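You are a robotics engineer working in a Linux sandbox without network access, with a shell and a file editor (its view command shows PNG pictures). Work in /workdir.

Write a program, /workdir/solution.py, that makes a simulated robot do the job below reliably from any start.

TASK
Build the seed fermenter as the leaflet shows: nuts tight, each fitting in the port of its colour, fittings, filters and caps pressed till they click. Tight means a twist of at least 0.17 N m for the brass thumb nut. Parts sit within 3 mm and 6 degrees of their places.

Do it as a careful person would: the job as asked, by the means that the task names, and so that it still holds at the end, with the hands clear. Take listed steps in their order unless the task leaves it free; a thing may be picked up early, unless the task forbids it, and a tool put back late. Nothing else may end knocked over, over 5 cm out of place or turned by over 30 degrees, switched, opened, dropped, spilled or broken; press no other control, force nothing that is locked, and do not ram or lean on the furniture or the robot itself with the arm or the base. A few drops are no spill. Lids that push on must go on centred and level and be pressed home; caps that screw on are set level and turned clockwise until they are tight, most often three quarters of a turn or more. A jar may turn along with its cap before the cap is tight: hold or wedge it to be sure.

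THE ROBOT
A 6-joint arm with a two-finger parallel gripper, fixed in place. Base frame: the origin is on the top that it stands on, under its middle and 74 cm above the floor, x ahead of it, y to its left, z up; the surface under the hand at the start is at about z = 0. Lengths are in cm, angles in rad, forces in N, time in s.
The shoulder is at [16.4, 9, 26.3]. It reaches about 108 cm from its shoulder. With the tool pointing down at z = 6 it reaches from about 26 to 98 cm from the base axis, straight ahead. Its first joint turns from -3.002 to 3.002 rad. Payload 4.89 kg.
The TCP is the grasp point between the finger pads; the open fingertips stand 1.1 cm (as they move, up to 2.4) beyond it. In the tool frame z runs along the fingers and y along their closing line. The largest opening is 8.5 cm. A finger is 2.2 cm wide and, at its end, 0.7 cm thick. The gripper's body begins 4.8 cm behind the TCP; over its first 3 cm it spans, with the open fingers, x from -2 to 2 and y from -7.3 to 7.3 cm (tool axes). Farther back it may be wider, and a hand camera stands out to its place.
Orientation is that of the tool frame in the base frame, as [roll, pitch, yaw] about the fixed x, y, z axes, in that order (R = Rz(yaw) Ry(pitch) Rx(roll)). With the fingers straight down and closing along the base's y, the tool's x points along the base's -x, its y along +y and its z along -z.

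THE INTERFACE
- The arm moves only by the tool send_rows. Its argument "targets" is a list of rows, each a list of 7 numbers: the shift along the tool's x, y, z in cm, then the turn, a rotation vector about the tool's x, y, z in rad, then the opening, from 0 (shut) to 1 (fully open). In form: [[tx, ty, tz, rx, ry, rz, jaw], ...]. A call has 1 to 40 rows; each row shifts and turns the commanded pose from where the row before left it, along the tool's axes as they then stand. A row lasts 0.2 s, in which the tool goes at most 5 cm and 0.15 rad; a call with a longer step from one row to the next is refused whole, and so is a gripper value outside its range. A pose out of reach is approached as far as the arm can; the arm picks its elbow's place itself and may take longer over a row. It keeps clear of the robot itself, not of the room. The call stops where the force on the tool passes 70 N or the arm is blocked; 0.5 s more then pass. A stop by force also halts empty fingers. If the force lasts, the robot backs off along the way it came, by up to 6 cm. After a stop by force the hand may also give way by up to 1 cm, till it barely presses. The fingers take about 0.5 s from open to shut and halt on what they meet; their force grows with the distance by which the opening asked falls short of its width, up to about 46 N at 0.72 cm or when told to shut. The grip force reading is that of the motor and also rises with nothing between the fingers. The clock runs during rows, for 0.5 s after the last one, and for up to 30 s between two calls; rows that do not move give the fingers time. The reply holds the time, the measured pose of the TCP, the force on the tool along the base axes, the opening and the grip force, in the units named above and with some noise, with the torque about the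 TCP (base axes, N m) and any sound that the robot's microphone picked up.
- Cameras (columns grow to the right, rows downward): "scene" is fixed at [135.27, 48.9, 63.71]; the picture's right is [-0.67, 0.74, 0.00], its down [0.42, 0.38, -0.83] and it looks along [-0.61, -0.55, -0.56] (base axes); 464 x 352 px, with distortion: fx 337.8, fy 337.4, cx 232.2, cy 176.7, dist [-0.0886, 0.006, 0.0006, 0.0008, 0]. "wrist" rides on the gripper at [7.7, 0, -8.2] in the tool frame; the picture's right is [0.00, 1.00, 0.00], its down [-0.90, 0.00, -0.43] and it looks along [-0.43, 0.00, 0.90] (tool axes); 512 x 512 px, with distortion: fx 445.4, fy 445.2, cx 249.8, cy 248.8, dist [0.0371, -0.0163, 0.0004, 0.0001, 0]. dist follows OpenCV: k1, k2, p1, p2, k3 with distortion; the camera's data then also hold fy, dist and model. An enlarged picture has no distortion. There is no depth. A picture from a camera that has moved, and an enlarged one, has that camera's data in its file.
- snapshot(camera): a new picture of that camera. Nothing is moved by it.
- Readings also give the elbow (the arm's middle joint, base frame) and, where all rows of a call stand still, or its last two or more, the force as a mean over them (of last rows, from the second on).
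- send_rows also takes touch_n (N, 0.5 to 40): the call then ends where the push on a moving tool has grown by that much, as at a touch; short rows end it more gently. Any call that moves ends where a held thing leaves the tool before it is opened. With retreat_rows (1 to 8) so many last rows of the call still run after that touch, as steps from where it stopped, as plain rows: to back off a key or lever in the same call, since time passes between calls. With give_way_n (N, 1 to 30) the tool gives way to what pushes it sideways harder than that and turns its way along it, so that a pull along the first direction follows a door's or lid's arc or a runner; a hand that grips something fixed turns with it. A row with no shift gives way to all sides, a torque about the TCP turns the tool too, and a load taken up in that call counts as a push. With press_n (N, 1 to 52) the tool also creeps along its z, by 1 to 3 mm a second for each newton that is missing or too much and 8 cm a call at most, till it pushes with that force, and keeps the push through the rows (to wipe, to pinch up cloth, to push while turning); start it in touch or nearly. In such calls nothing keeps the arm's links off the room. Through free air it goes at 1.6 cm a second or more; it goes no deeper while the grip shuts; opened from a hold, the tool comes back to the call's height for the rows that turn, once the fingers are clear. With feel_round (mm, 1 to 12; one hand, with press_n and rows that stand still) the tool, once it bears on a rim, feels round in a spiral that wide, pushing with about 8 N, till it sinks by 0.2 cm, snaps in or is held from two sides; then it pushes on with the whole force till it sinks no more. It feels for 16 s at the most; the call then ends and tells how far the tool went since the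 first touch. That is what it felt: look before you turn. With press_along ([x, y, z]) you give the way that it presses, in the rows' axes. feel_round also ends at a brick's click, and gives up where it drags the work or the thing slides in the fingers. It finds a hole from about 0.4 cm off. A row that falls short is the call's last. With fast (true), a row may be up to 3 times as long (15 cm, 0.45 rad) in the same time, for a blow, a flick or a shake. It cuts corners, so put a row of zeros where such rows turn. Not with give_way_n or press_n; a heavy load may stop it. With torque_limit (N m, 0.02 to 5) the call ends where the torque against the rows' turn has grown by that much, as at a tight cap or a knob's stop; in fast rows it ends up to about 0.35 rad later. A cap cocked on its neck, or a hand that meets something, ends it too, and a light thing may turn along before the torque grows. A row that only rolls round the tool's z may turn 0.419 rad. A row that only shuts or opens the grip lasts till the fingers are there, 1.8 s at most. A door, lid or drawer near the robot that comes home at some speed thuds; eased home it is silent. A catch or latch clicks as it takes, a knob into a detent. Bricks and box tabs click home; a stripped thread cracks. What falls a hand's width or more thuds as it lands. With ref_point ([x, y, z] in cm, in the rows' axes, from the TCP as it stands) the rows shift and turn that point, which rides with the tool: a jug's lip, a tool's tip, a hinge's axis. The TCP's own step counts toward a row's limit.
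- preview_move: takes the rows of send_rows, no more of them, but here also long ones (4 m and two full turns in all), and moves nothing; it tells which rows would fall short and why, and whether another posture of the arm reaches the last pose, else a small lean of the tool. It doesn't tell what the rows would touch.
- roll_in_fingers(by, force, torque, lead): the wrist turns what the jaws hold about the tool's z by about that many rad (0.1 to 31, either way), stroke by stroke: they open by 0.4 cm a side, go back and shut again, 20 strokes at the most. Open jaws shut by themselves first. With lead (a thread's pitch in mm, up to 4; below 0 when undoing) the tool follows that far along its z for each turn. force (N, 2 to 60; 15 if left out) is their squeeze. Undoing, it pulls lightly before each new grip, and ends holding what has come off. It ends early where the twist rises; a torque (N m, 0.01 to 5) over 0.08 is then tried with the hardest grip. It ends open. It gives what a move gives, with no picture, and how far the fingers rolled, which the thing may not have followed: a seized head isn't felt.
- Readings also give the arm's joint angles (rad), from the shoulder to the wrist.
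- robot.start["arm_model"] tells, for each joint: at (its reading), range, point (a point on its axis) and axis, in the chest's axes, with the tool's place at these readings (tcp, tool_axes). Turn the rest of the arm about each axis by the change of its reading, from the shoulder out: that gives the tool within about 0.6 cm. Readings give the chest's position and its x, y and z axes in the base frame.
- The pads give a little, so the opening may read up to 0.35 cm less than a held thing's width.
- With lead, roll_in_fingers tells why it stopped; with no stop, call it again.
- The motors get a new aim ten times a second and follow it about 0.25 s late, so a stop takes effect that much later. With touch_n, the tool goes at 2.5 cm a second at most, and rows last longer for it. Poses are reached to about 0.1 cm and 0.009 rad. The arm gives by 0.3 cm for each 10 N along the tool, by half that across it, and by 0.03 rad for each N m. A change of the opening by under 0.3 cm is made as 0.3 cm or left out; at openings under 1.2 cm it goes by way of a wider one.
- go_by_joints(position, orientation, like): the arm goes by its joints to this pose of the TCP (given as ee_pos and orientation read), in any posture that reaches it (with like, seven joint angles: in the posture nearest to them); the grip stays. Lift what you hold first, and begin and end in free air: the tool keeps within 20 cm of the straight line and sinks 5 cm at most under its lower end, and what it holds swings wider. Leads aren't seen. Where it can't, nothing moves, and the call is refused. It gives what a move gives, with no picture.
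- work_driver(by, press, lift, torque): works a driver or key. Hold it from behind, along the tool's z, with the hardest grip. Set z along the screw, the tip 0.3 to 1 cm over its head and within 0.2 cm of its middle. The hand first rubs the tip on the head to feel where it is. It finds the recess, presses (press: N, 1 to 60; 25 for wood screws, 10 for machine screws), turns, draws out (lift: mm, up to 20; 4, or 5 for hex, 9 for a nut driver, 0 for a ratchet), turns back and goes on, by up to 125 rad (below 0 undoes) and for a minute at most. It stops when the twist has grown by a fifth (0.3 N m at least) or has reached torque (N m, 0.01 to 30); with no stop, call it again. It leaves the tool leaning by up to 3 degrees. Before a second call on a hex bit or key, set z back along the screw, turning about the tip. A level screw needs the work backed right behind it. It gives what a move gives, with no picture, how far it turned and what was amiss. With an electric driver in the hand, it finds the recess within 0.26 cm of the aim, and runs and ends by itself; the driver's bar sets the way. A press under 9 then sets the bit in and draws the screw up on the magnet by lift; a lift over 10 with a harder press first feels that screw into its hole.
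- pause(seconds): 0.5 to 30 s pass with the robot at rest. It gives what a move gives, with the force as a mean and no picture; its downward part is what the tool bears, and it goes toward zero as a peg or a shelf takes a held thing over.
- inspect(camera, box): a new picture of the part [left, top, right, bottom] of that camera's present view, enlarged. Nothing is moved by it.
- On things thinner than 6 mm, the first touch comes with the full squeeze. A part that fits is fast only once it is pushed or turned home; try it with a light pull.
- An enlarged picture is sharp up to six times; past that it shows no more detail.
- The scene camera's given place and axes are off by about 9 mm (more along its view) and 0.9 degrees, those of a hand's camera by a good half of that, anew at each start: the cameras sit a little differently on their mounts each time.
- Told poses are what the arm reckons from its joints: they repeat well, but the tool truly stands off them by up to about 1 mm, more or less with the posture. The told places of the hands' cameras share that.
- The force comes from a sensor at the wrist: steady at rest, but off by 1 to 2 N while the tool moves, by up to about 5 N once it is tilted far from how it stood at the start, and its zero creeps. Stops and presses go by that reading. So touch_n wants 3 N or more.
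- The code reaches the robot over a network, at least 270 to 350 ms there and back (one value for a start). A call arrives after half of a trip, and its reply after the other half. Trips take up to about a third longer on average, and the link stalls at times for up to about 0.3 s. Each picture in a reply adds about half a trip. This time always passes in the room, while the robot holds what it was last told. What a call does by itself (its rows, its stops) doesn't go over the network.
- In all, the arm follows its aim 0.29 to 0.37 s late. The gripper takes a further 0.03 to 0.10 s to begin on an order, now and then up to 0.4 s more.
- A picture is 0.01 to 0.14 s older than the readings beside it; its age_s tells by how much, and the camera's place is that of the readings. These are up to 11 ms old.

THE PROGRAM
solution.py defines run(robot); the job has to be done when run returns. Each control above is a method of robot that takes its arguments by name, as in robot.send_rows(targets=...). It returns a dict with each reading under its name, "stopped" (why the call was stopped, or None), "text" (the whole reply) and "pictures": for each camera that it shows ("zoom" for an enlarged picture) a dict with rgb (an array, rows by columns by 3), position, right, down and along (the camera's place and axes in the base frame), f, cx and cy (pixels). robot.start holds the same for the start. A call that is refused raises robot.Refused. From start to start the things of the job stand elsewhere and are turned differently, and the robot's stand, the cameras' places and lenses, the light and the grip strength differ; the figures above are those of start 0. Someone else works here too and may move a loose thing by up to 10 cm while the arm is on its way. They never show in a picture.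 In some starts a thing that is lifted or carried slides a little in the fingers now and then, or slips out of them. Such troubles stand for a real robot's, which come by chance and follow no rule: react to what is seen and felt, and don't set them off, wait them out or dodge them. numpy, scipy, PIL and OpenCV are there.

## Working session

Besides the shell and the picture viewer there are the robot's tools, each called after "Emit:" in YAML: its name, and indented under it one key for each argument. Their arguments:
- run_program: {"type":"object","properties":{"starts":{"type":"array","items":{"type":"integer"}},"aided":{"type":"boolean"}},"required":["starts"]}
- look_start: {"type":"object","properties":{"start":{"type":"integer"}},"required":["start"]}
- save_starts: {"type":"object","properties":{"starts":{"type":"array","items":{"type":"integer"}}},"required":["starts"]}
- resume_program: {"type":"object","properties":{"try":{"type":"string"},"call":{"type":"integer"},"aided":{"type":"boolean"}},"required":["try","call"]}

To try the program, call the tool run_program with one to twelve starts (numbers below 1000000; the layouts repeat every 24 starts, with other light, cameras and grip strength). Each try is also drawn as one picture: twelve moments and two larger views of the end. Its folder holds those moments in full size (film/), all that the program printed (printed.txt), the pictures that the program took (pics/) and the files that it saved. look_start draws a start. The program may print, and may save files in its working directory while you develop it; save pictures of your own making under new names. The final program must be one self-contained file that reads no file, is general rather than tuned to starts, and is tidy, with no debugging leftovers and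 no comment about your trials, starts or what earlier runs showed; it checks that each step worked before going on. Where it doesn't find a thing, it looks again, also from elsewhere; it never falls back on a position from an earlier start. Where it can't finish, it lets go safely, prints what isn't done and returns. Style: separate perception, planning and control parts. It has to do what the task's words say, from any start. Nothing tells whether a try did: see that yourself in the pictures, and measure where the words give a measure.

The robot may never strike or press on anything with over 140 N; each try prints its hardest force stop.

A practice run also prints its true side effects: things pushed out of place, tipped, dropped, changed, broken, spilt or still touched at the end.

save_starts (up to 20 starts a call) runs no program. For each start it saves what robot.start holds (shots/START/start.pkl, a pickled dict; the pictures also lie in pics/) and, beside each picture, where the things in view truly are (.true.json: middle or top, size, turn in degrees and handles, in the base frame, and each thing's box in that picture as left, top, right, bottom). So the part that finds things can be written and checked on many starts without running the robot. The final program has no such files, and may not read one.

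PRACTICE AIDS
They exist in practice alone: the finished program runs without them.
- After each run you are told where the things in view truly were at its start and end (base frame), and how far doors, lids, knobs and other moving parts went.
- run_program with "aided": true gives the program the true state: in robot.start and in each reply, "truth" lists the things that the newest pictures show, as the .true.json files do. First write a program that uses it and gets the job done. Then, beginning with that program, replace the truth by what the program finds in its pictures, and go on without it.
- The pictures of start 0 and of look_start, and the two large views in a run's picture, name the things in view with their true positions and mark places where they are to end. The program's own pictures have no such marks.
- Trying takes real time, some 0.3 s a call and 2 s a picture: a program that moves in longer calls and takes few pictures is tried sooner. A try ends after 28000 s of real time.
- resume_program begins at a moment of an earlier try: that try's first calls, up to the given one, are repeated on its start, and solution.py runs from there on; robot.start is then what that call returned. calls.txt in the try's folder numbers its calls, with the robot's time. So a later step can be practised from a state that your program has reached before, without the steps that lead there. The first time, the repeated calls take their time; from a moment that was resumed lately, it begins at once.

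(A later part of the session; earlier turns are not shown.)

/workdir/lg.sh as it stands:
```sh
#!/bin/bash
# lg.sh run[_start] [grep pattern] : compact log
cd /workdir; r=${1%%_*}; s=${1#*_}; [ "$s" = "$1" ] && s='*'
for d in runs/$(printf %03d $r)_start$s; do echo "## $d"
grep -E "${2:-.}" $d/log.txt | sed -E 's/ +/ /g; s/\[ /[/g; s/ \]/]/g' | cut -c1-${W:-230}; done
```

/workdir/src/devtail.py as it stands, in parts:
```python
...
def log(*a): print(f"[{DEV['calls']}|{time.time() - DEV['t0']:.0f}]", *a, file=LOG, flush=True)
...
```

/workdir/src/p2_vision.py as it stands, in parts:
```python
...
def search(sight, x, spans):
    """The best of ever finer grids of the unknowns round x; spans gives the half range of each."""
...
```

Emit:
run_program:
  starts: [2,3,4,5,6,7]
  aided: true

```text
start 2: the program ran to its end; ended at 118 s after 72 calls; force stops 0; side effects: none; picture: runs/022_start2/film.png
truly, at the start (base frame, cm): fermenter vessel middle [71.3, -0.2, 7.5], turned 165.0 degrees; steel turbine middle [73.1, 13.9, 1.2], turned 143.0 degrees; white spacer sleeve middle [92.0, 2.3, 1.0], turned 171.0 degrees; teal impeller middle [97.0, 4.4, 1.2], turned -164.0 degrees; red seal ring middle [109.4, -2.3, 0.6], turned 147.0 degrees; beige head plate middle [91.7, -9.2, 1.7], turned 168.0 degrees; purple spindle cap middle [101.1, 15.5, 0.7], turned 155.0 degrees; brass thumb nut middle [56.9, 2.9, 0.9], turned -155.0 degrees; brass thumb nut middle [52.1, -0.5, 0.9], turned 172.0 degrees; red acidity probe middle [39.4, -23.8, 7.1], turned -160.0 degrees; blue oxygen probe middle [56.0, -17.7, 7.1], turned -160.0 degrees; yellow temperature sensor middle [43.6, -22.3, 7.0], turned -160.0 degrees; green air sparger middle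 [35.3, -25.3, 7.5], turned -160.0 degrees; orange sample pipe middle [51.8, -19.3, 7.0], turned -160.0 degrees; black blanking bung middle [60.1, -16.2, 9.8], turned -160.0 degrees; green inlet filter middle [62.0, 13.9, 1.5], turned -156.0 degrees
truly, at the end (base frame, cm): fermenter vessel middle [71.3, -0.2, 7.5], turned 165.0 degrees; steel turbine middle [73.1, 13.9, 1.2], turned 143.0 degrees; white spacer sleeve middle [92.0, 2.3, 1.0], turned 171.0 degrees; teal impeller middle [97.0, 4.4, 1.2], turned -164.0 degrees; red seal ring middle [109.4, -2.3, 0.6], turned 147.0 degrees; beige head plate middle [91.7, -9.2, 1.7], turned 168.0 degrees; purple spindle cap middle [101.1, 15.5, 0.7], turned 155.0 degrees; brass thumb nut middle [56.9, 2.9, 0.9], turned -155.0 degrees; brass thumb nut middle [52.1, -0.5, 0.9], turned 172.0 degrees; brass thumb nut middle [57.9, -4.2, 0.9], turned -150.0 degrees; red acidity probe middle [39.4, -23.8, 7.1], turned -160.0 degrees; blue oxygen probe middle [56.0, -17.7, 7.1], turned -160.0 degrees; yellow temperature sensor middle [43.6, -22.3, 7.0], turned -160.0 degrees; green air sparger middle [35.3, -25.3, 7.5], turned -160.0 degrees; orange sample pipe middle [51.8, -19.3, 7.0], turned -160.0 degrees; black blanking bung middle [60.1, -16.2, 9.8], turned -160.0 degrees
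Stopped, as not found: air sparger. Not done: all parts.

start 3: the program ran to its end; ended at 140 s after 100 calls; force stops 0; side effects: none; picture: runs/022_start3/film.png
truly, at the start (base frame, cm): fermenter vessel middle [73.3, -3.6, 7.5], turned 169.0 degrees; steel turbine middle [73.3, 14.3, 1.2], turned -166.0 degrees; white spacer sleeve middle [92.5, 13.8, 1.0], turned -168.0 degrees; teal impeller middle [86.7, 15.7, 1.2], turned -169.0 degrees; red seal ring middle [111.0, 2.5, 0.6], turned 171.0 degrees; beige head plate middle [94.5, -3.5, 1.7], turned 173.0 degrees; purple spindle cap middle [98.0, 13.5, 0.7], turned -170.0 degrees; brass thumb nut middle [61.0, 0.3, 0.9], turned -175.0 degrees; brass thumb nut middle [51.2, 5.4, 0.9], turned 166.0 degrees; brass thumb nut middle [45.5, 2.0, 0.9], turned 157.0 degrees; red acidity probe middle [31.0, -10.8, 7.1], turned -168.0 degrees; blue oxygen probe middle [48.2, -7.2, 7.1], turned -168.0 degrees; yellow temperature sensor middle [35.3, -9.9, 7.0], turned -168.0 degrees; green air sparger middle [26.7, -11.7, 7.5], turned -168.0 degrees; orange sample pipe middle [43.9, -8.1, 7.0], turned -168.0 degrees; black blanking bung middle [52.5, -6.3, 9.8], turned -168.0 degrees
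truly, at the end (base frame, cm): fermenter vessel middle [73.3, -3.6, 7.5], turned 169.0 degrees; steel turbine middle [73.3, 14.3, 1.2], turned -166.0 degrees; white spacer sleeve middle [92.5, 13.8, 1.0], turned -168.0 degrees; teal impeller middle [86.7, 15.7, 1.2], turned -169.0 degrees; red seal ring middle [111.0, 2.5, 0.6], turned 171.0 degrees; beige head plate middle [94.5, -3.5, 1.7], turned 173.0 degrees; purple spindle cap middle [98.0, 13.5, 0.7], turned -170.0 degrees; brass thumb nut middle [61.0, 0.3, 0.9], turned -175.0 degrees; brass thumb nut middle [51.2, 5.4, 0.9], turned 166.0 degrees; brass thumb nut middle [45.5, 2.0, 0.9], turned 157.0 degrees; red acidity probe middle [31.0, -10.8, 7.1], turned -168.0 degrees; blue oxygen probe middle [48.2, -7.2, 7.1], turned -168.0 degrees; yellow temperature sensor middle [35.3, -9.9, 7.0], turned -168.0 degrees; green air sparger middle [26.7, -11.7, 7.5], turned -168.0 degrees; orange sample pipe middle [43.9, -8.1, 7.0], turned -168.0 degrees; black blanking bung middle [52.5, -6.3, 9.8], turned -168.0 degrees
Stopped, as not found: sample cap. Not done: all parts.

start 4: the program ran to its end; ended at 92 s after 65 calls; force stops 0; side effects: none; picture: runs/022_start4/film.png
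truly, at the start (base frame, cm): fermenter vessel middle [70.9, -2.2, 7.5], turned -179.0 degrees; steel turbine middle [84.3, 10.2, 1.2], turned -168.0 degrees; white spacer sleeve middle [90.3, 15.3, 1.0], turned -159.0 degrees; teal impeller middle [100.3, 12.8, 1.2], turned -176.0 degrees; red seal ring middle [110.2, -5.3, 0.6], turned -159.0 degrees; beige head plate middle [90.9, -7.6, 1.7], turned -171.0 degrees; purple spindle cap middle [108.7, 5.4, 0.7], turned -164.0 degrees; brass thumb nut middle [59.0, 1.2, 0.9], turned -168.0 degrees; brass thumb nut middle [62.4, 13.0, 0.9], turned 174.0 degrees; brass thumb nut middle [50.1, 2.8, 0.9], turned 167.0 degrees; red acidity probe middle [34.5, -11.1, 7.1], turned -172.0 degrees; blue oxygen probe middle [51.9, -8.5, 7.1], turned -172.0 degrees; yellow temperature sensor middle [38.8, -10.4, 7.0], turned -172.0 degrees; green air sparger middle [30.1, -11.7, 7.5], turned -172.0 degrees; orange sample pipe middle [47.6, -9.1, 7.0], turned -172.0 degrees; black blanking bung middle [56.3, -7.9, 9.8], turned -172.0 degrees
truly, at the end (base frame, cm): fermenter vessel middle [70.9, -2.2, 7.5], turned -179.0 degrees; steel turbine middle [84.3, 10.2, 1.2], turned -168.0 degrees; white spacer sleeve middle [90.3, 15.3, 1.0], turned -159.0 degrees; teal impeller middle [100.3, 12.8, 1.2], turned -176.0 degrees; red seal ring middle [110.2, -5.3, 0.6], turned -159.0 degrees; beige head plate middle [90.9, -7.6, 1.7], turned -171.0 degrees; purple spindle cap middle [108.7, 5.4, 0.7], turned -164.0 degrees; brass thumb nut middle [59.0, 1.2, 0.9], turned -168.0 degrees; brass thumb nut middle [62.4, 13.0, 0.9], turned 174.0 degrees; brass thumb nut middle [50.1, 2.8, 0.9], turned 167.0 degrees; red acidity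 probe middle [34.5, -11.1, 7.1], turned -172.0 degrees; blue oxygen probe middle [51.9, -8.5, 7.1], turned -172.0 degrees; yellow temperature sensor middle [38.8, -10.4, 7.0], turned -172.0 degrees; green air sparger middle [30.1, -11.7, 7.5], turned -172.0 degrees; orange sample pipe middle [47.6, -9.1, 7.0], turned -172.0 degrees; black blanking bung middle [56.3, -7.9, 9.8], turned -172.0 degrees

start 5: the program ran to its end; ended at 136 s after 85 calls; force stops 0; side effects: none; picture: runs/022_start5/film.png
truly, at the start (base frame, cm): fermenter vessel middle [70.2, -5.3, 7.5], turned 172.0 degrees; steel turbine middle [78.8, 14.9, 1.2], turned 152.0 degrees; white spacer sleeve middle [82.4, 6.9, 1.0], turned 153.0 degrees; teal impeller middle [93.6, 5.1, 1.2], turned 160.0 degrees; red seal ring middle [106.6, -5.6, 0.6], turned 160.0 degrees; beige head plate middle [89.4, -7.6, 1.7], turned 179.0 degrees; purple spindle cap middle [103.7, 8.2, 0.7], turned 177.0 degrees; brass thumb nut middle [64.1, 13.9, 0.9], turned -174.0 degrees; brass thumb nut middle [63.5, 6.8, 0.9], turned 178.0 degrees; brass thumb nut middle [56.9, 15.5, 0.9], turned -149.0 degrees; red acidity probe middle [33.3, -12.0, 7.1], turned -173.0 degrees; blue oxygen probe middle [50.8, -10.0, 7.1], turned -173.0 degrees; yellow temperature sensor middle [37.7, -11.5, 7.0], turned -173.0 degrees; green air sparger middle [29.0, -12.6, 7.5], turned -173.0 degrees; orange sample pipe middle [46.4, -10.5, 7.0], turned -173.0 degrees; black blanking bung middle [55.2, -9.5, 9.8], turned -173.0 degrees
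truly, at the end (base frame, cm): fermenter vessel middle [70.2, -5.3, 7.5], turned 172.0 degrees; steel turbine middle [78.8, 14.9, 1.2], turned 152.0 degrees; white spacer sleeve middle [82.4, 6.9, 1.0], turned 153.0 degrees; teal impeller middle [93.6, 5.1, 1.2], turned 160.0 degrees; red seal ring middle [106.6, -5.6, 0.6], turned 160.0 degrees; beige head plate middle [89.4, -7.6, 1.7], turned 179.0 degrees; purple spindle cap middle [103.7, 8.2, 0.7], turned 177.0 degrees; brass thumb nut middle [64.1, 13.9, 0.9], turned -174.0 degrees; brass thumb nut middle [63.5, 6.8, 0.9], turned 178.0 degrees; brass thumb nut middle [56.9, 15.5, 0.9], turned -149.0 degrees; red acidity probe middle [33.3, -12.0, 7.1], turned -173.0 degrees; blue oxygen probe middle [50.8, -10.0, 7.1], turned -173.0 degrees; yellow temperature sensor middle [37.7, -11.5, 7.0], turned -173.0 degrees; green air sparger middle [29.0, -12.6, 7.5], turned -173.0 degrees; orange sample pipe middle [46.4, -10.5, 7.0], turned -173.0 degrees; black blanking bung middle [55.2, -9.5, 9.8], turned -173.0 degrees

start 6: the program ran to its end; ended at 103 s after 70 calls; force stops 0; side effects: none; picture: runs/022_start6/film.png
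truly, at the start (base frame, cm): fermenter vessel middle [70.7, -4.9, 7.5], turned -170.0 degrees; steel turbine middle [75.0, 13.1, 1.2], turned -142.0 degrees; white spacer sleeve middle [81.9, 16.4, 1.0], turned 172.0 degrees; teal impeller middle [97.2, 10.1, 1.2], turned -158.0 degrees; red seal ring middle [110.1, 0.8, 0.6], turned -146.0 degrees; beige head plate middle [90.3, -2.5, 1.7], turned 169.0 degrees; purple spindle cap middle [93.4, 15.4, 0.7], turned -178.0 degrees; brass thumb nut middle [68.3, 8.6, 0.9], turned 156.0 degrees; brass thumb nut middle [55.1, 0.3, 0.9], turned 160.0 degrees; brass thumb nut middle [56.7, 4.8, 0.9], turned -171.0 degrees; red acidity probe middle [34.3, -13.3, 7.1], turned -170.0 degrees; blue oxygen probe middle [51.7, -10.2, 7.1], turned -170.0 degrees; yellow temperature sensor middle [38.7, -12.5, 7.0], turned -170.0 degrees; green air sparger middle [30.0, -14.1, 7.5], turned -170.0 degrees; orange sample pipe middle [47.3, -11.0, 7.0], turned -170.0 degrees; black blanking bung middle [56.0, -9.5, 9.8], turned -170.0 degrees
truly, at the end (base frame, cm): fermenter vessel middle [70.7, -4.9, 7.5], turned -170.0 degrees; steel turbine middle [75.0, 13.1, 1.2], turned -142.0 degrees; white spacer sleeve middle [81.9, 16.4, 1.0], turned 172.0 degrees; teal impeller middle [97.2, 10.1, 1.2], turned -158.0 degrees; red seal ring middle [110.1, 0.8, 0.6], turned -146.0 degrees; beige head plate middle [90.3, -2.5, 1.7], turned 169.0 degrees; purple spindle cap middle [93.4, 15.4, 0.7], turned -178.0 degrees; brass thumb nut middle [68.3, 8.6, 0.9], turned 156.0 degrees; brass thumb nut middle [55.1, 0.3, 0.9], turned 160.0 degrees; brass thumb nut middle [56.7, 4.8, 0.9], turned -171.0 degrees; red acidity probe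 middle [34.3, -13.3, 7.1], turned -170.0 degrees; blue oxygen probe middle [51.7, -10.2, 7.1], turned -170.0 degrees; yellow temperature sensor middle [38.7, -12.5, 7.0], turned -170.0 degrees; green air sparger middle [30.0, -14.1, 7.5], turned -170.0 degrees; orange sample pipe middle [47.3, -11.0, 7.0], turned -170.0 degrees; black blanking bung middle [56.0, -9.5, 9.8], turned -170.0 degrees

start 7: the program ran to its end; ended at 80 s after 59 calls; force stops 0; side effects: none; picture: runs/022_start7/film.png
truly, at the start (base frame, cm): fermenter vessel middle [69.3, -0.7, 7.5], turned 176.0 degrees; steel turbine middle [82.2, 10.3, 1.2], turned -180.0 degrees; white spacer sleeve middle [80.2, 15.0, 1.0], turned -148.0 degrees; teal impeller middle [97.0, 14.8, 1.2], turned -173.0 degrees; red seal ring middle [108.9, -0.8, 0.6], turned 160.0 degrees; beige head plate middle [92.5, -2.7, 1.7], turned 180.0 degrees; purple spindle cap middle [103.5, 16.6, 0.7], turned 166.0 degrees; brass thumb nut middle [55.8, -5.0, 0.9], turned 162.0 degrees; brass thumb nut middle [64.9, 11.9, 0.9], turned 178.0 degrees; brass thumb nut middle [57.4, 2.1, 0.9], turned 154.0 degrees; red acidity probe middle [36.6, -17.5, 7.1], turned 170.0 degrees; blue oxygen probe middle [53.9, -20.6, 7.1], turned 170.0 degrees; yellow temperature sensor middle [40.9, -18.3, 7.0], turned 170.0 degrees; green air sparger middle [32.2, -16.7, 7.5], turned 170.0 degrees; orange sample pipe middle [49.6, -19.8, 7.0], turned 170.0 degrees; black blanking bung middle [58.2, -21.4, 9.8], turned 170.0 degrees
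truly, at the end (base frame, cm): fermenter vessel middle [69.3, -0.7, 7.5], turned 176.0 degrees; steel turbine middle [82.2, 10.3, 1.2], turned -180.0 degrees; white spacer sleeve middle [80.2, 15.0, 1.0], turned -148.0 degrees; teal impeller middle [97.0, 14.8, 1.2], turned -173.0 degrees; red seal ring middle [108.9, -0.8, 0.6], turned 160.0 degrees; beige head plate middle [92.5, -2.7, 1.7], turned 180.0 degrees; purple spindle cap middle [103.5, 16.6, 0.7], turned 166.0 degrees; brass thumb nut middle [55.8, -5.0, 0.9], turned 162.0 degrees; brass thumb nut middle [64.9, 11.9, 0.9], turned 178.0 degrees; brass thumb nut middle [57.4, 2.1, 0.9], turned 154.0 degrees; red acidity probe middle [36.6, -17.5, 7.1], turned 170.0 degrees; blue oxygen probe middle [53.9, -20.6, 7.1], turned 170.0 degrees; yellow temperature sensor middle [40.9, -18.3, 7.0], turned 170.0 degrees; green air sparger middle [32.2, -16.7, 7.5], turned 170.0 degrees; orange sample pipe middle [49.6, -19.8, 7.0], turned 170.0 degrees; black blanking bung middle [58.2, -21.4, 9.8], turned 170.0 degrees
```

```bash
cd /workdir; W=150 ./lg.sh 22 "CHECK|TROUBLE|Error|File|calibrate"; cat > idstat.py <<'E'
import sys,re,glob,collections
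T=collections.defaultdict(list);F=collections.defaultdict(list)
for r in sys.argv[1:]:
  for f in glob.glob('runs/%03d_*/log.txt'%int(r)):
    for l in open(f):
        m=re.search(r'identify ([a-z ]+) \[.* q ([\d.]+) ?(off ([\d.]+))?',l)
        if m: (T if m[4] and float(m[4])<(1.4 if 'plate' in m[1] else 0.7) else F)[m[1]].append(float(m[2]))
for k in sorted(set(T)|set(F)): print(k,'true',sorted(T[k])[:7],len(T[k]),'false',sorted(F[k])[-4:],len(F[k]))
E
python3 idstat.py 22
```

```text
## runs/022_start2
[28|38] calibrate [-0.035 0.237 -0.211 -0.511 -0.488 -0.324] [array([91.824, -8.144, 0.033, 0. , 0. , 167.792]), array([71.203, -0.183, 0.016, 0. , 0.
[69|88] !! TROUBLE not found: air sparger
## runs/022_start3
[35|44] calibrate [0.103 0.017 -0.452 -0.14 -0.188 -0.252] [array([94.63 , -2.661, -0.052, 0. , 0. , 172.882]), array([73.313, -3.803, -0.006, 0. , 0.
[97|113] !! TROUBLE not found: sample cap
## runs/022_start4
[35|46] calibrate [-0.29 0.093 -0.057 0.341 -0.236 0.207] [array([90.688, -6.558, 0.069, 0. , 0. , -171.058]), array([70.897, -2.232, 0.088, 0. , 0. ,
[65|80] == CHECKPOINT 0 thread_on turbine real 80s t 91.2
## runs/022_start5
[46|64] calibrate [-0.035 -0.054 -0.806 0.129 0.179 0.251] [array([89.378, -6.459, 0.004, 0. , 0. , 179.265]), array([70.097, -5.151, 0.007, 0. , 0. ,
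[85|108] == CHECKPOINT 0 thread_on turbine real 108s t 134.5
## runs/022_start6
[41|53] calibrate [-0.226 0.048 -0.288 0.292 0.101 0.426] [array([90.354, -1.597, 0.064, 0. , 0. , 168.67]), array([70.593, -4.936, 0.094, 0. , 0. , -
[70|85] == CHECKPOINT 0 thread_on turbine real 85s t 101.8
## runs/022_start7
[28|37] calibrate [0.051 -0.099 0.993 -0.457 0.058 -0.7] [array([92.559, -1.822, 0.036, 0. , 0. , 179.807]), array([69.387, -0.84 , 0.055, 0. , 0. , 1
[59|73] == CHECKPOINT 0 thread_on turbine real 73s t 74.9
acidity probe true [0.36, 0.65, 0.81, 0.82, 0.83, 0.83, 0.84] 7 false [] 0
air sparger true [0.72, 0.76, 0.79, 0.89, 0.9] 5 false [] 0
blanking bung true [0.74, 0.79, 0.79, 0.8, 0.81, 0.82] 6 false [0.0] 1
condenser true [] 0 false [0.71, 0.74, 0.77, 0.8] 6
exhaust filter true [] 0 false [0.87, 0.88, 0.88, 0.91] 19
head plate true [0.85, 0.87, 0.9, 0.9] 4 false [0.84, 0.88] 2
impeller true [0.74, 0.76, 0.76, 0.77, 0.78, 0.79] 6 false [] 0
inlet filter true [0.88] 1 false [0.86, 0.86, 0.86, 0.87] 5
oxygen probe true [0.64, 0.81, 0.82, 0.84, 0.86, 0.87] 6 false [0.12] 1
sample cap true [] 0 false [0.88, 0.88, 0.9, 1.0] 18
sample pipe true [0.49, 0.78, 0.83, 0.85, 0.86, 0.88, 0.93] 7 false [] 0
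seal ring true [0.9, 0.92, 0.92, 0.93, 0.93, 0.94] 6 false [] 0
sleeve true [0.88, 0.89, 0.93, 0.94, 0.95, 0.96] 6 false [] 0
spindle cap true [0.77, 0.83, 0.83, 0.86, 0.88, 0.91] 6 false [] 0
temperature sensor true [0.67, 0.82, 0.86, 0.87, 0.88, 0.93] 6 false [] 0
thumb nut true [0.29, 0.52, 0.65, 0.68, 0.7, 0.71, 0.72] 20 false [0.04, 0.05, 0.22] 3
turbine true [0.66, 0.73, 0.74, 0.77, 0.77, 0.79] 6 false [0.3] 1
vessel true [0.39, 0.44, 0.45, 0.46, 0.48, 0.51, 0.56] 15 false [0.57, 0.61] 2
```

```bash
cd /workdir && ls && wc -l src/*.py && cat build.sh
```

```text
an1.py
base.py
build.sh
cal1.py
cal2.py
cal3.py
cal4.py
cal5.py
cal6.py
cfg.json
dev.py
dev2.py
ed.py
idstat.py
lg.sh
mont.py
mount0.pkl
pics
runs
shots
solution.py
src
start0
t1.py
t2.py
t3.py
t4.py
t5.py
t6.py
v
x1.py
   105 src/devtail.py
    89 src/kin.py
    85 src/p0_head.py
   249 src/p1_parts.py
   365 src/p2_vision.py
   240 src/p3_plan.py
   114 src/p4_control.py
   227 src/p5_job.py
   279 src/p6_build.py
   203 src/vis.py
  1956 total
#!/bin/bash
# build.sh [final] | build.sh '{"stop":"sleeve","resume":[10,120],"script":"x.py"}'
cd /workdir
if [ "$1" = final ]; then cat src/p[0-9]*.py > solution.py; else cat src/p[0-9]*.py src/devtail.py > solution.py; echo "${1:-{\}}" > cfg.json; fi
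python3 -m py_compile solution.py && rm -rf __pycache__
```

```bash
cd /workdir && cat src/p0_head.py src/p1_parts.py
```

```text
"""Builds the seed fermenter of the leaflet.

The program has five parts: what is known of the parts, perception (their edges are fitted to pictures
of the wrist camera), planning (reach and clearance), control (moves and touches) and the job itself.
Lengths are in cm, angles in rad, forces in N. A pose is a 4 x 4 matrix, in the base frame unless named otherwise.
"""
from dataclasses import dataclass
from itertools import product

import cv2
import numpy as np
from scipy.optimize import linear_sum_assignment
from scipy.spatial.transform import Rotation

UP = np.array([0.0, 0.0, 1.0])
inverse, norm = np.linalg.inv, np.linalg.norm


class Trouble(Exception):
    """A step did not work out."""


class Lost(Trouble):
    """A thing is nowhere to be found."""


class Missing(Trouble):
    """A thing is not where it was last seen."""

    def __init__(self, thing):
        super().__init__(f'the {thing.kind.name} is not where it was')
        self.thing = thing


def turn(vector):
    return cv2.Rodrigues(np.array(vector, float))[0]


def turn_between(a, b):
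    """Rotation vector, in the base axes, that takes pose a's axes to pose b's."""
    return Rotation.from_matrix(b[:3, :3] @ a[:3, :3].T).as_rotvec()


def frame(position=(0, 0, 0), axes=np.eye(3)):
    pose = np.eye(4)
    pose[:3, :3], pose[:3, 3] = axes, position
    return pose


def upright(position, yaw=0.0):
    return frame(position, turn(yaw * UP))


def moved(pose, shift=(0, 0, 0), spin=(0, 0, 0), pivot=None):
    """The pose turned about the pivot (its own origin if none is given), then shifted."""
    pivot = pose[:3, 3] if pivot is None else pivot
    axes = turn(spin)
    return frame(pivot + axes @ (pose[:3, 3] - pivot) + shift, axes @ pose[:3, :3])


def apply(pose, points):
    return np.asarray(points, float) @ pose[:3, :3].T + pose[:3, 3]


def unit(vector):
    return np.asarray(vector, float) / max(norm(vector), 1e-9)


def polar(radius, angle):
    return radius * np.cos(angle), radius * np.sin(angle)


def wrap(angle, period=2 * np.pi):
    return (angle + period / 2) % period - period / 2


def yaw_of(pose):
    return np.arctan2(pose[1, 0] - pose[0, 1], pose[0, 0] + pose[1, 1])


def lean_of(pose):
    """Rotation vector that stands the pose's z axis upright."""
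    return unit(np.cross(pose[:3, 2], UP)) * np.arccos(np.clip(pose[2, 2], -1, 1))


# ------------------------------------------------------------------------------------------------
# The parts
# ------------------------------------------------------------------------------------------------

class Shape:
    """Upright round bodies (x, y, outline of (radius, height)), drawn circles (x, y, z, radius) and straight edges.

    Screens are further bodies that hide what lies behind them but have no edges of their own.
    """

    def __init__(self, bodies, circles=(), lines=(), screens=()):
        self.bodies = [(x, y, np.array(outline, float)) for x, y, outline in bodies]
        self.drawn = len(circles)
        self.circles = list(circles) + [(x, y, z, r) for x, y, outline in self.bodies for r, z in outline]
        self.lines = [(np.array(a, float), np.array(b, float)) for a, b in lines]
        self.cones = np.array([(x, y, *a, *b) for x, y, outline in list(bodies) + list(screens)
                               for a, b in zip(outline, outline[1:]) if b[1] - a[1] > 0.03]).reshape(-1, 6)

    def outline_edges(self, eye):
        """The straight sides of the bodies, as an eye at this place sees them."""
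        for x, y, outline in self.bodies:
            far, toward = np.hypot(eye[0] - x, eye[1] - y), np.arctan2(eye[1] - y, eye[0] - x)
            for (r0, z0), (r1, z1) in zip(outline, outline[1:]):
                if z1 - z0 > 0.2:
                    cosine = (r0 + (r1 - r0) / (z1 - z0) * (eye[2] - z0)) / max(far, 1e-6)
                    for angle in toward + np.arccos(cosine) * np.array([1, -1]) if abs(cosine) < 0.98 else ():
                        yield np.r_[polar(r0, angle), z0] + [x, y, 0], np.r_[polar(r1, angle), z1] + [x, y, 0]

    def edges(self, eye, gap):
        """Points about gap apart, and their tangents, on the edges that an eye at this place can see."""
        points, tangents, lifts = [], [], []
        for index, (x, y, z, r) in enumerate(self.circles):
            a = np.linspace(0, 2 * np.pi, int(np.clip(2 * np.pi * r / gap, 14, 100)), endpoint=False)
            points.append(np.c_[x + r * np.cos(a), y + r * np.sin(a), z + 0 * a])
            tangents.append(np.c_[-np.sin(a), np.cos(a), 0 * a])
            lifts.append(np.full(len(a), 0.12 * (index < self.drawn)))
        for a, b in self.lines + list(self.outline_edges(eye)):
            count = int(np.clip(norm(b - a) / gap, 1, 40))
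            points.append(a + np.outer((np.arange(count) + 0.5) / count, b - a))
            tangents.append(np.tile(unit(b - a), (count, 1)))
            lifts.append(np.zeros(count))
        points, tangents = np.vstack(points), np.vstack(tangents)
        seen = ~self.hides(points + np.outer(np.concatenate(lifts), UP), eye, -0.012)
        return points[seen], tangents[seen]

    def hides(self, points, eye, margin):
        """Which of the points lie behind the shape, grown by the margin, for an eye at this place."""
        x, y, r0, z0, r1, z1 = self.cones.T[:, :, None]
        rx, ry, rz = (eye - points).T
        rz = np.where(abs(rz) < 1e-6, 1e-6, rz)
        dx, dy, z = points[:, 0] - x, points[:, 1] - y, points[:, 2]
        a, b = (z0 - margin - z) / rz, (z1 + margin - z) / rz
        first, last = np.maximum(np.minimum(a, b), 0), np.minimum(np.maximum(a, b), 1)
        nearest = np.clip(-(dx * rx + dy * ry) / np.maximum(rx * rx + ry * ry, 1e-9), first, last)
        inside = np.zeros(dx.shape, bool)
        for t in (nearest, first, last):
            radius = r0 + (r1 - r0) * np.clip((z + t * rz - z0) / (z1 - z0), 0, 1) + margin
            inside |= np.hypot(dx + t * rx, dy + t * ry) < radius
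        return (inside & (first < last)).any(0)


def lathe(outline, circles=(), lines=()):
    """A shape that is round about its z axis; circles are given as (radius, height)."""
    return Shape([(0, 0, outline)], [(0, 0, z, r) for r, z in circles], lines)


def blades(count, *edges):
    return [(turn(angle * UP) @ a, turn(angle * UP) @ b)
            for angle in np.arange(count) * 2 * np.pi / count for a, b in edges]


@dataclass(frozen=True, eq=False)
class Kind:
    """What is known of a part. Heights are in its own frame: from its foot, or from a fitting's shoulder."""
    name: str
    shape: Shape
    colour: str
    patch: tuple             # inner radius, outer radius and height of a face of that colour
    signs: tuple             # circles (radius, height) by which it is spotted from above
    bulk: tuple              # rings (x, y, inner radius, outer radius, bottom, top) that it fills
    width: float = 0.0       # between the fingers
    grip: float = 0.0        # height down to which the fingertips may reach
    wall: float = 0.0        # distance of the grasp from its axis
    rest: float = 0.0        # height of its frame above the bench before it is fitted
    period: float = 0.0      # turn after which it looks the same; 0 if it is round
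    whole: Shape = None      # its shape in the hand, where more of it shows there

    @property
    def bottom(self):
        return min(ring[4] for ring in self.bulk)

    @property
    def top(self):
        return max(ring[5] for ring in self.bulk)

    @property
    def radius(self):
        return max(np.hypot(ring[0], ring[1]) + ring[3] for ring in self.bulk)


def stack(*steps):
    """Bulk of solid cylinders (radius, bottom, top) on the axis."""
    return tuple((0, 0, 0, *step) for step in steps)


STUDS = [polar(6.6, angle) for angle in np.radians([90, 205, 335])]
PORTS = [polar(3.5, angle) for angle in np.radians(np.arange(0, 360, 60))]
COLLAR, SPINDLE_TOP, RIM, POST_TOP, STUD_TOP = 3.9, 11.5, 12.1, 12.7, 15.0
THREAD_PITCH = 0.1
PLATE_THICKNESS, BOSS_TOP = 1.2, 3.4
RACK_TOP, RACK_PITCH = 9.15, 4.4

SPINDLE = lathe([(0.3, COLLAR), (0.3, SPINDLE_TOP - 0.11), (0.19, SPINDLE_TOP)])
STUD_OUTLINE = [(0.3, POST_TOP), (0.3, STUD_TOP - 0.1), (0.2, STUD_TOP)]

VESSEL = Kind(
    'vessel',
    Shape([(0, 0, [(8.0, 0.1), (8.0, 2.43), (7.72, 2.75)]), SPINDLE.bodies[0]]
          + [(x, y, [(0.5, 2.75), (0.5, POST_TOP)] + STUD_OUTLINE) for x, y in STUDS],
          [(0, 0, RIM, 5.08), (0, 0, 3.37, 4.81), (0, 0, COLLAR, 0.77)]),
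    'white', (5.8, 7.6, 2.75), ((8.0, 2.4), (4.81, 3.4)),
    stack((8.0, 0, 3.4), (0.3, 0, SPINDLE_TOP)) + ((0, 0, 4.8, 5.1, 0, RIM),)
    + tuple((x, y, 0, r, 0, top) for x, y in STUDS for r, top in ((0.5, POST_TOP), (0.3, STUD_TOP))),
    period=2 * np.pi)

TURBINE = Kind(
    'turbine',
    lathe([(0.75, 0.03), (0.75, 1.14), (1.49, 1.14), (1.49, 1.26), (0.75, 1.26), (0.75, 2.37)], [(0.333, 2.3)],
          blades(6, *[((0.95, y, 1.64), (2.1, y, 1.64)) for y in (-0.075, 0.075)])),
    'steel', (0.8, 1.4, 1.26), ((0.75, 2.4), (0.35, 2.3), (1.49, 1.26)), stack((0.75, 0, 2.4), (2.1, 0.7, 1.66)),
    width=1.5, grip=1.8, period=np.pi / 3)

SLEEVE = Kind(
    'sleeve', lathe([(0.75, 0.05), (0.75, 1.98)], [(0.333, 1.9)]),
    'white', (0.45, 0.7, 2.0), ((0.75, 2.0), (0.35, 1.9)), stack((0.75, 0, 2.0)), width=1.5, grip=1.1)

IMPELLER = Kind(
    'impeller',
    lathe([(0.75, 0.05), (0.75, 2.38)], [(0.333, 2.3)],
          blades(3, ((0.8, 0.62, 1.64), (2.2, 0.62, 1.64)), ((0.8, -0.61, 0.77), (2.2, -0.61, 0.77)),
                 ((2.2, -0.61, 0.77), (2.2, 0.62, 1.64)))),
    'teal', (0.4, 0.75, 2.4), ((0.75, 2.4), (0.35, 2.3)), stack((0.75, 0, 2.4), (2.3, 0.7, 1.7)),
    width=1.5, grip=1.82, period=2 * np.pi / 3)

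SPINDLE_CAP = Kind(
    'spindle cap', lathe([(0.75, 0.05), (0.75, 1.3), (0.63, 1.41)]),
    'purple', (0, 0.65, 1.4), ((0.75, 1.3),), stack((0.75, 0, 1.4)), width=1.5, grip=0.3)

SEAL = Kind(
    'seal ring',
    Shape([], [(0, 0, 0.68, 5.35), (0, 0, 1.1, 5.35), (0, 0, 1.1, 4.3), (0, 0, 0.0, 4.3)],
          screens=[(*polar(4.825, angle), [(0.5, 0.7), (0.5, 1.05)]) for angle in np.radians(np.arange(0, 360, 8))]),
    'red', (4.4, 5.2, 1.15), ((5.35, 1.0), (4.3, 1.1)), ((0, 0, 4.3, 5.35, 0, 1.2),),
    width=1.05, grip=0.25, wall=4.825)

PLATE = Kind(
    'head plate',
    Shape([(0, 0, [(1.1, PLATE_THICKNESS), (1.1, BOSS_TOP - 0.03)])],
          [(x, y, PLATE_THICKNESS, r) for x, y in PORTS for r in (1.197, 0.77)]
          + [(x, y, PLATE_THICKNESS - 0.08, 0.367) for x, y in STUDS],
          screens=[(0, 0, [(5.8, 0), (5.8, 1.0)])]
          + [(k * x, k * y, [(r, 0), (r, 1.0)]) for x, y in STUDS for k, r in ((0.6, 3.1), (0.85, 1.95), (1, 1.25))]),
    'beige', (1.2, 5.6, PLATE_THICKNESS), ((5.75, PLATE_THICKNESS), (1.1, BOSS_TOP)),
    stack((5.8, 0, PLATE_THICKNESS), (1.1, 0, BOSS_TOP))
    + tuple((k * x, k * y, 0, r, 0, PLATE_THICKNESS) for x, y in STUDS for k, r in ((0.7, 2.7), (1, 1.25))),
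    width=2.2, grip=1.6, period=2 * np.pi)

NUT = Kind(
    'thumb nut', lathe([(0.8, 0.03), (0.8, 0.6), (1.195, 0.6), (1.195, 1.55)], [(0.356, 1.63)]),
    'brass', (0.45, 1.1, 1.65), ((1.2, 1.55), (0.36, 1.63)), stack((1.2, 0, 1.7)), width=2.4, grip=0.5)


def fitting(name, colour, shaft, head, stem=None):
    """A fitting with a coloured head of this height on a shaft, and a stem (radius, height) on top."""
    outline = [(0.847, 0.03), (0.847, head - 0.1)]
    bulk = ((0.6, shaft[0][1] if shaft else -1.2, 0), (0.85, 0, head))
    if stem:
        outline += [(stem[0], head), (stem[0], head + stem[1] - 0.08)]
        bulk += ((stem[0], head, head + stem[1]),)
    return Kind(name, lathe(outline), colour, (0.55, 0.8, head), ((0.85, head - 0.1),), stack(*bulk), width=1.7,
                grip=max(head - 1.9, 0.6), rest=RACK_TOP, whole=lathe(shaft + [(0.6, -1.2), (0.6, 0)] + outline))


BUNG = fitting('blanking bung', 'black', [], 2.4)
ACIDITY_PROBE = fitting('acidity probe', 'red', [(0.3, -8.1), (0.57, -7.2), (0.57, -1.25)], 3.0, (0.5, 0.93))
OXYGEN_PROBE = fitting('oxygen probe', 'blue', [(0.57, -8.1), (0.57, -1.25)], 3.0, (0.5, 0.93))
SENSOR = fitting('temperature sensor', 'yellow', [(0.25, -7.9), (0.25, -1.25)], 2.6, (0.5, 0.93))
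SPARGER = fitting('air sparger', 'green', [(0.45, -8.3), (0.45, -6.9), (0.3, -6.8), (0.3, -1.25)], 4.0, (0.3, 1.03))
SAMPLE_PIPE = fitting('sample pipe', 'orange', [(0.3, -8.3), (0.3, -1.25)], 3.0, (0.3, 1.03))
PORT_FITTINGS = (BUNG, ACIDITY_PROBE, OXYGEN_PROBE, SENSOR, SPARGER, SAMPLE_PIPE)

FINNED = ([(0.8, 0.03)]
          + [(r, 0.5 + 0.5 * fin + dz) for fin in range(8) for r, dz in ((0.8, 0), (1.09, 0), (1.09, 0.16), (0.8, 0.16))]
          + [(0.8, 4.5), (0.3, 4.6), (0.3, 5.5)])
CONDENSER = Kind(
    'condenser', lathe(FINNED), 'steel', (0.35, 1.0, 4.4), ((1.09, 4.15), (0.8, 4.5), (0.3, 5.5)),
    stack((0.5, -1.2, 0), (1.1, 0, 4.6), (0.3, 4.6, 5.6)), width=2.2, grip=2.0, rest=RACK_TOP,
    whole=lathe([(0.5, -1.2), (0.5, 0)] + FINNED))


def air_filter(name, colour, neck, radius, face):
    shape = lathe([(neck, 0.03), (neck, 1.18), (radius, 1.18), (radius, 1.9), (0.28, 2.06), (0.28, 2.9)],
                  [(face, 2.06), (0.42, 2.06)])
    return Kind(name, shape, colour, (face, radius, 2.0), ((radius, 1.9),),
                stack((neck, 0, 1.1), (radius, 1.0, 2.1), (0.3, 2.1, 3.0)), width=2 * radius, grip=0.8)


INLET_FILTER = air_filter('inlet filter', 'green', 0.655, 1.3, 1.0)
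EXHAUST_FILTER = air_filter('exhaust filter', 'white', 0.7, 1.7, 1.375)
SAMPLE_CAP = Kind(
    'sample cap', lathe([(0.7, 0.05), (0.7, 1.47), (0.55, 1.61)]),
    'orange', (0, 0.6, 1.6), ((0.7, 1.45),), stack((0.7, 0, 1.6)), width=1.4, grip=0.4)

RACK = Kind(
    'rack', Shape([], screens=[(x, 0, [(1.4, RACK_TOP - 1), (1.4, RACK_TOP - 0.05)]) for x in np.arange(-14, 15, 2.0)]),
    'black', (0, 0, 0), (),
    tuple((x, 0, 0, r, 0, top) for x in np.arange(-14, 15, 2.0) for r, top in ((2.4, RACK_TOP), (4.0, 1.0))))

ALL_PARTS = (VESSEL, PLATE, SEAL, IMPELLER, SPINDLE_CAP, *PORT_FITTINGS[1:], CONDENSER, BUNG,
             INLET_FILTER, SAMPLE_CAP, NUT, NUT, NUT, EXHAUST_FILTER, SLEEVE, TURBINE)


@dataclass(eq=False)
class Thing:
    """One part in the room. Its pose is None while its place is not known."""
    kind: Kind
    pose: np.ndarray = None
    mounted: bool = False

    @property
    def middle(self):
        return apply(self.pose, (0, 0, (max(self.kind.bottom, 0) + self.kind.top) / 2))


@dataclass
class Seat:
    """Where a part belongs: a pose in its holder's frame, and how far above that the two first meet."""
    holder: Thing
    local: np.ndarray
    entry: float

    @property
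    def pose(self):
        return self.holder.pose @ self.local

    def height(self, pose):
        return (inverse(self.pose) @ pose)[2, 3]
```

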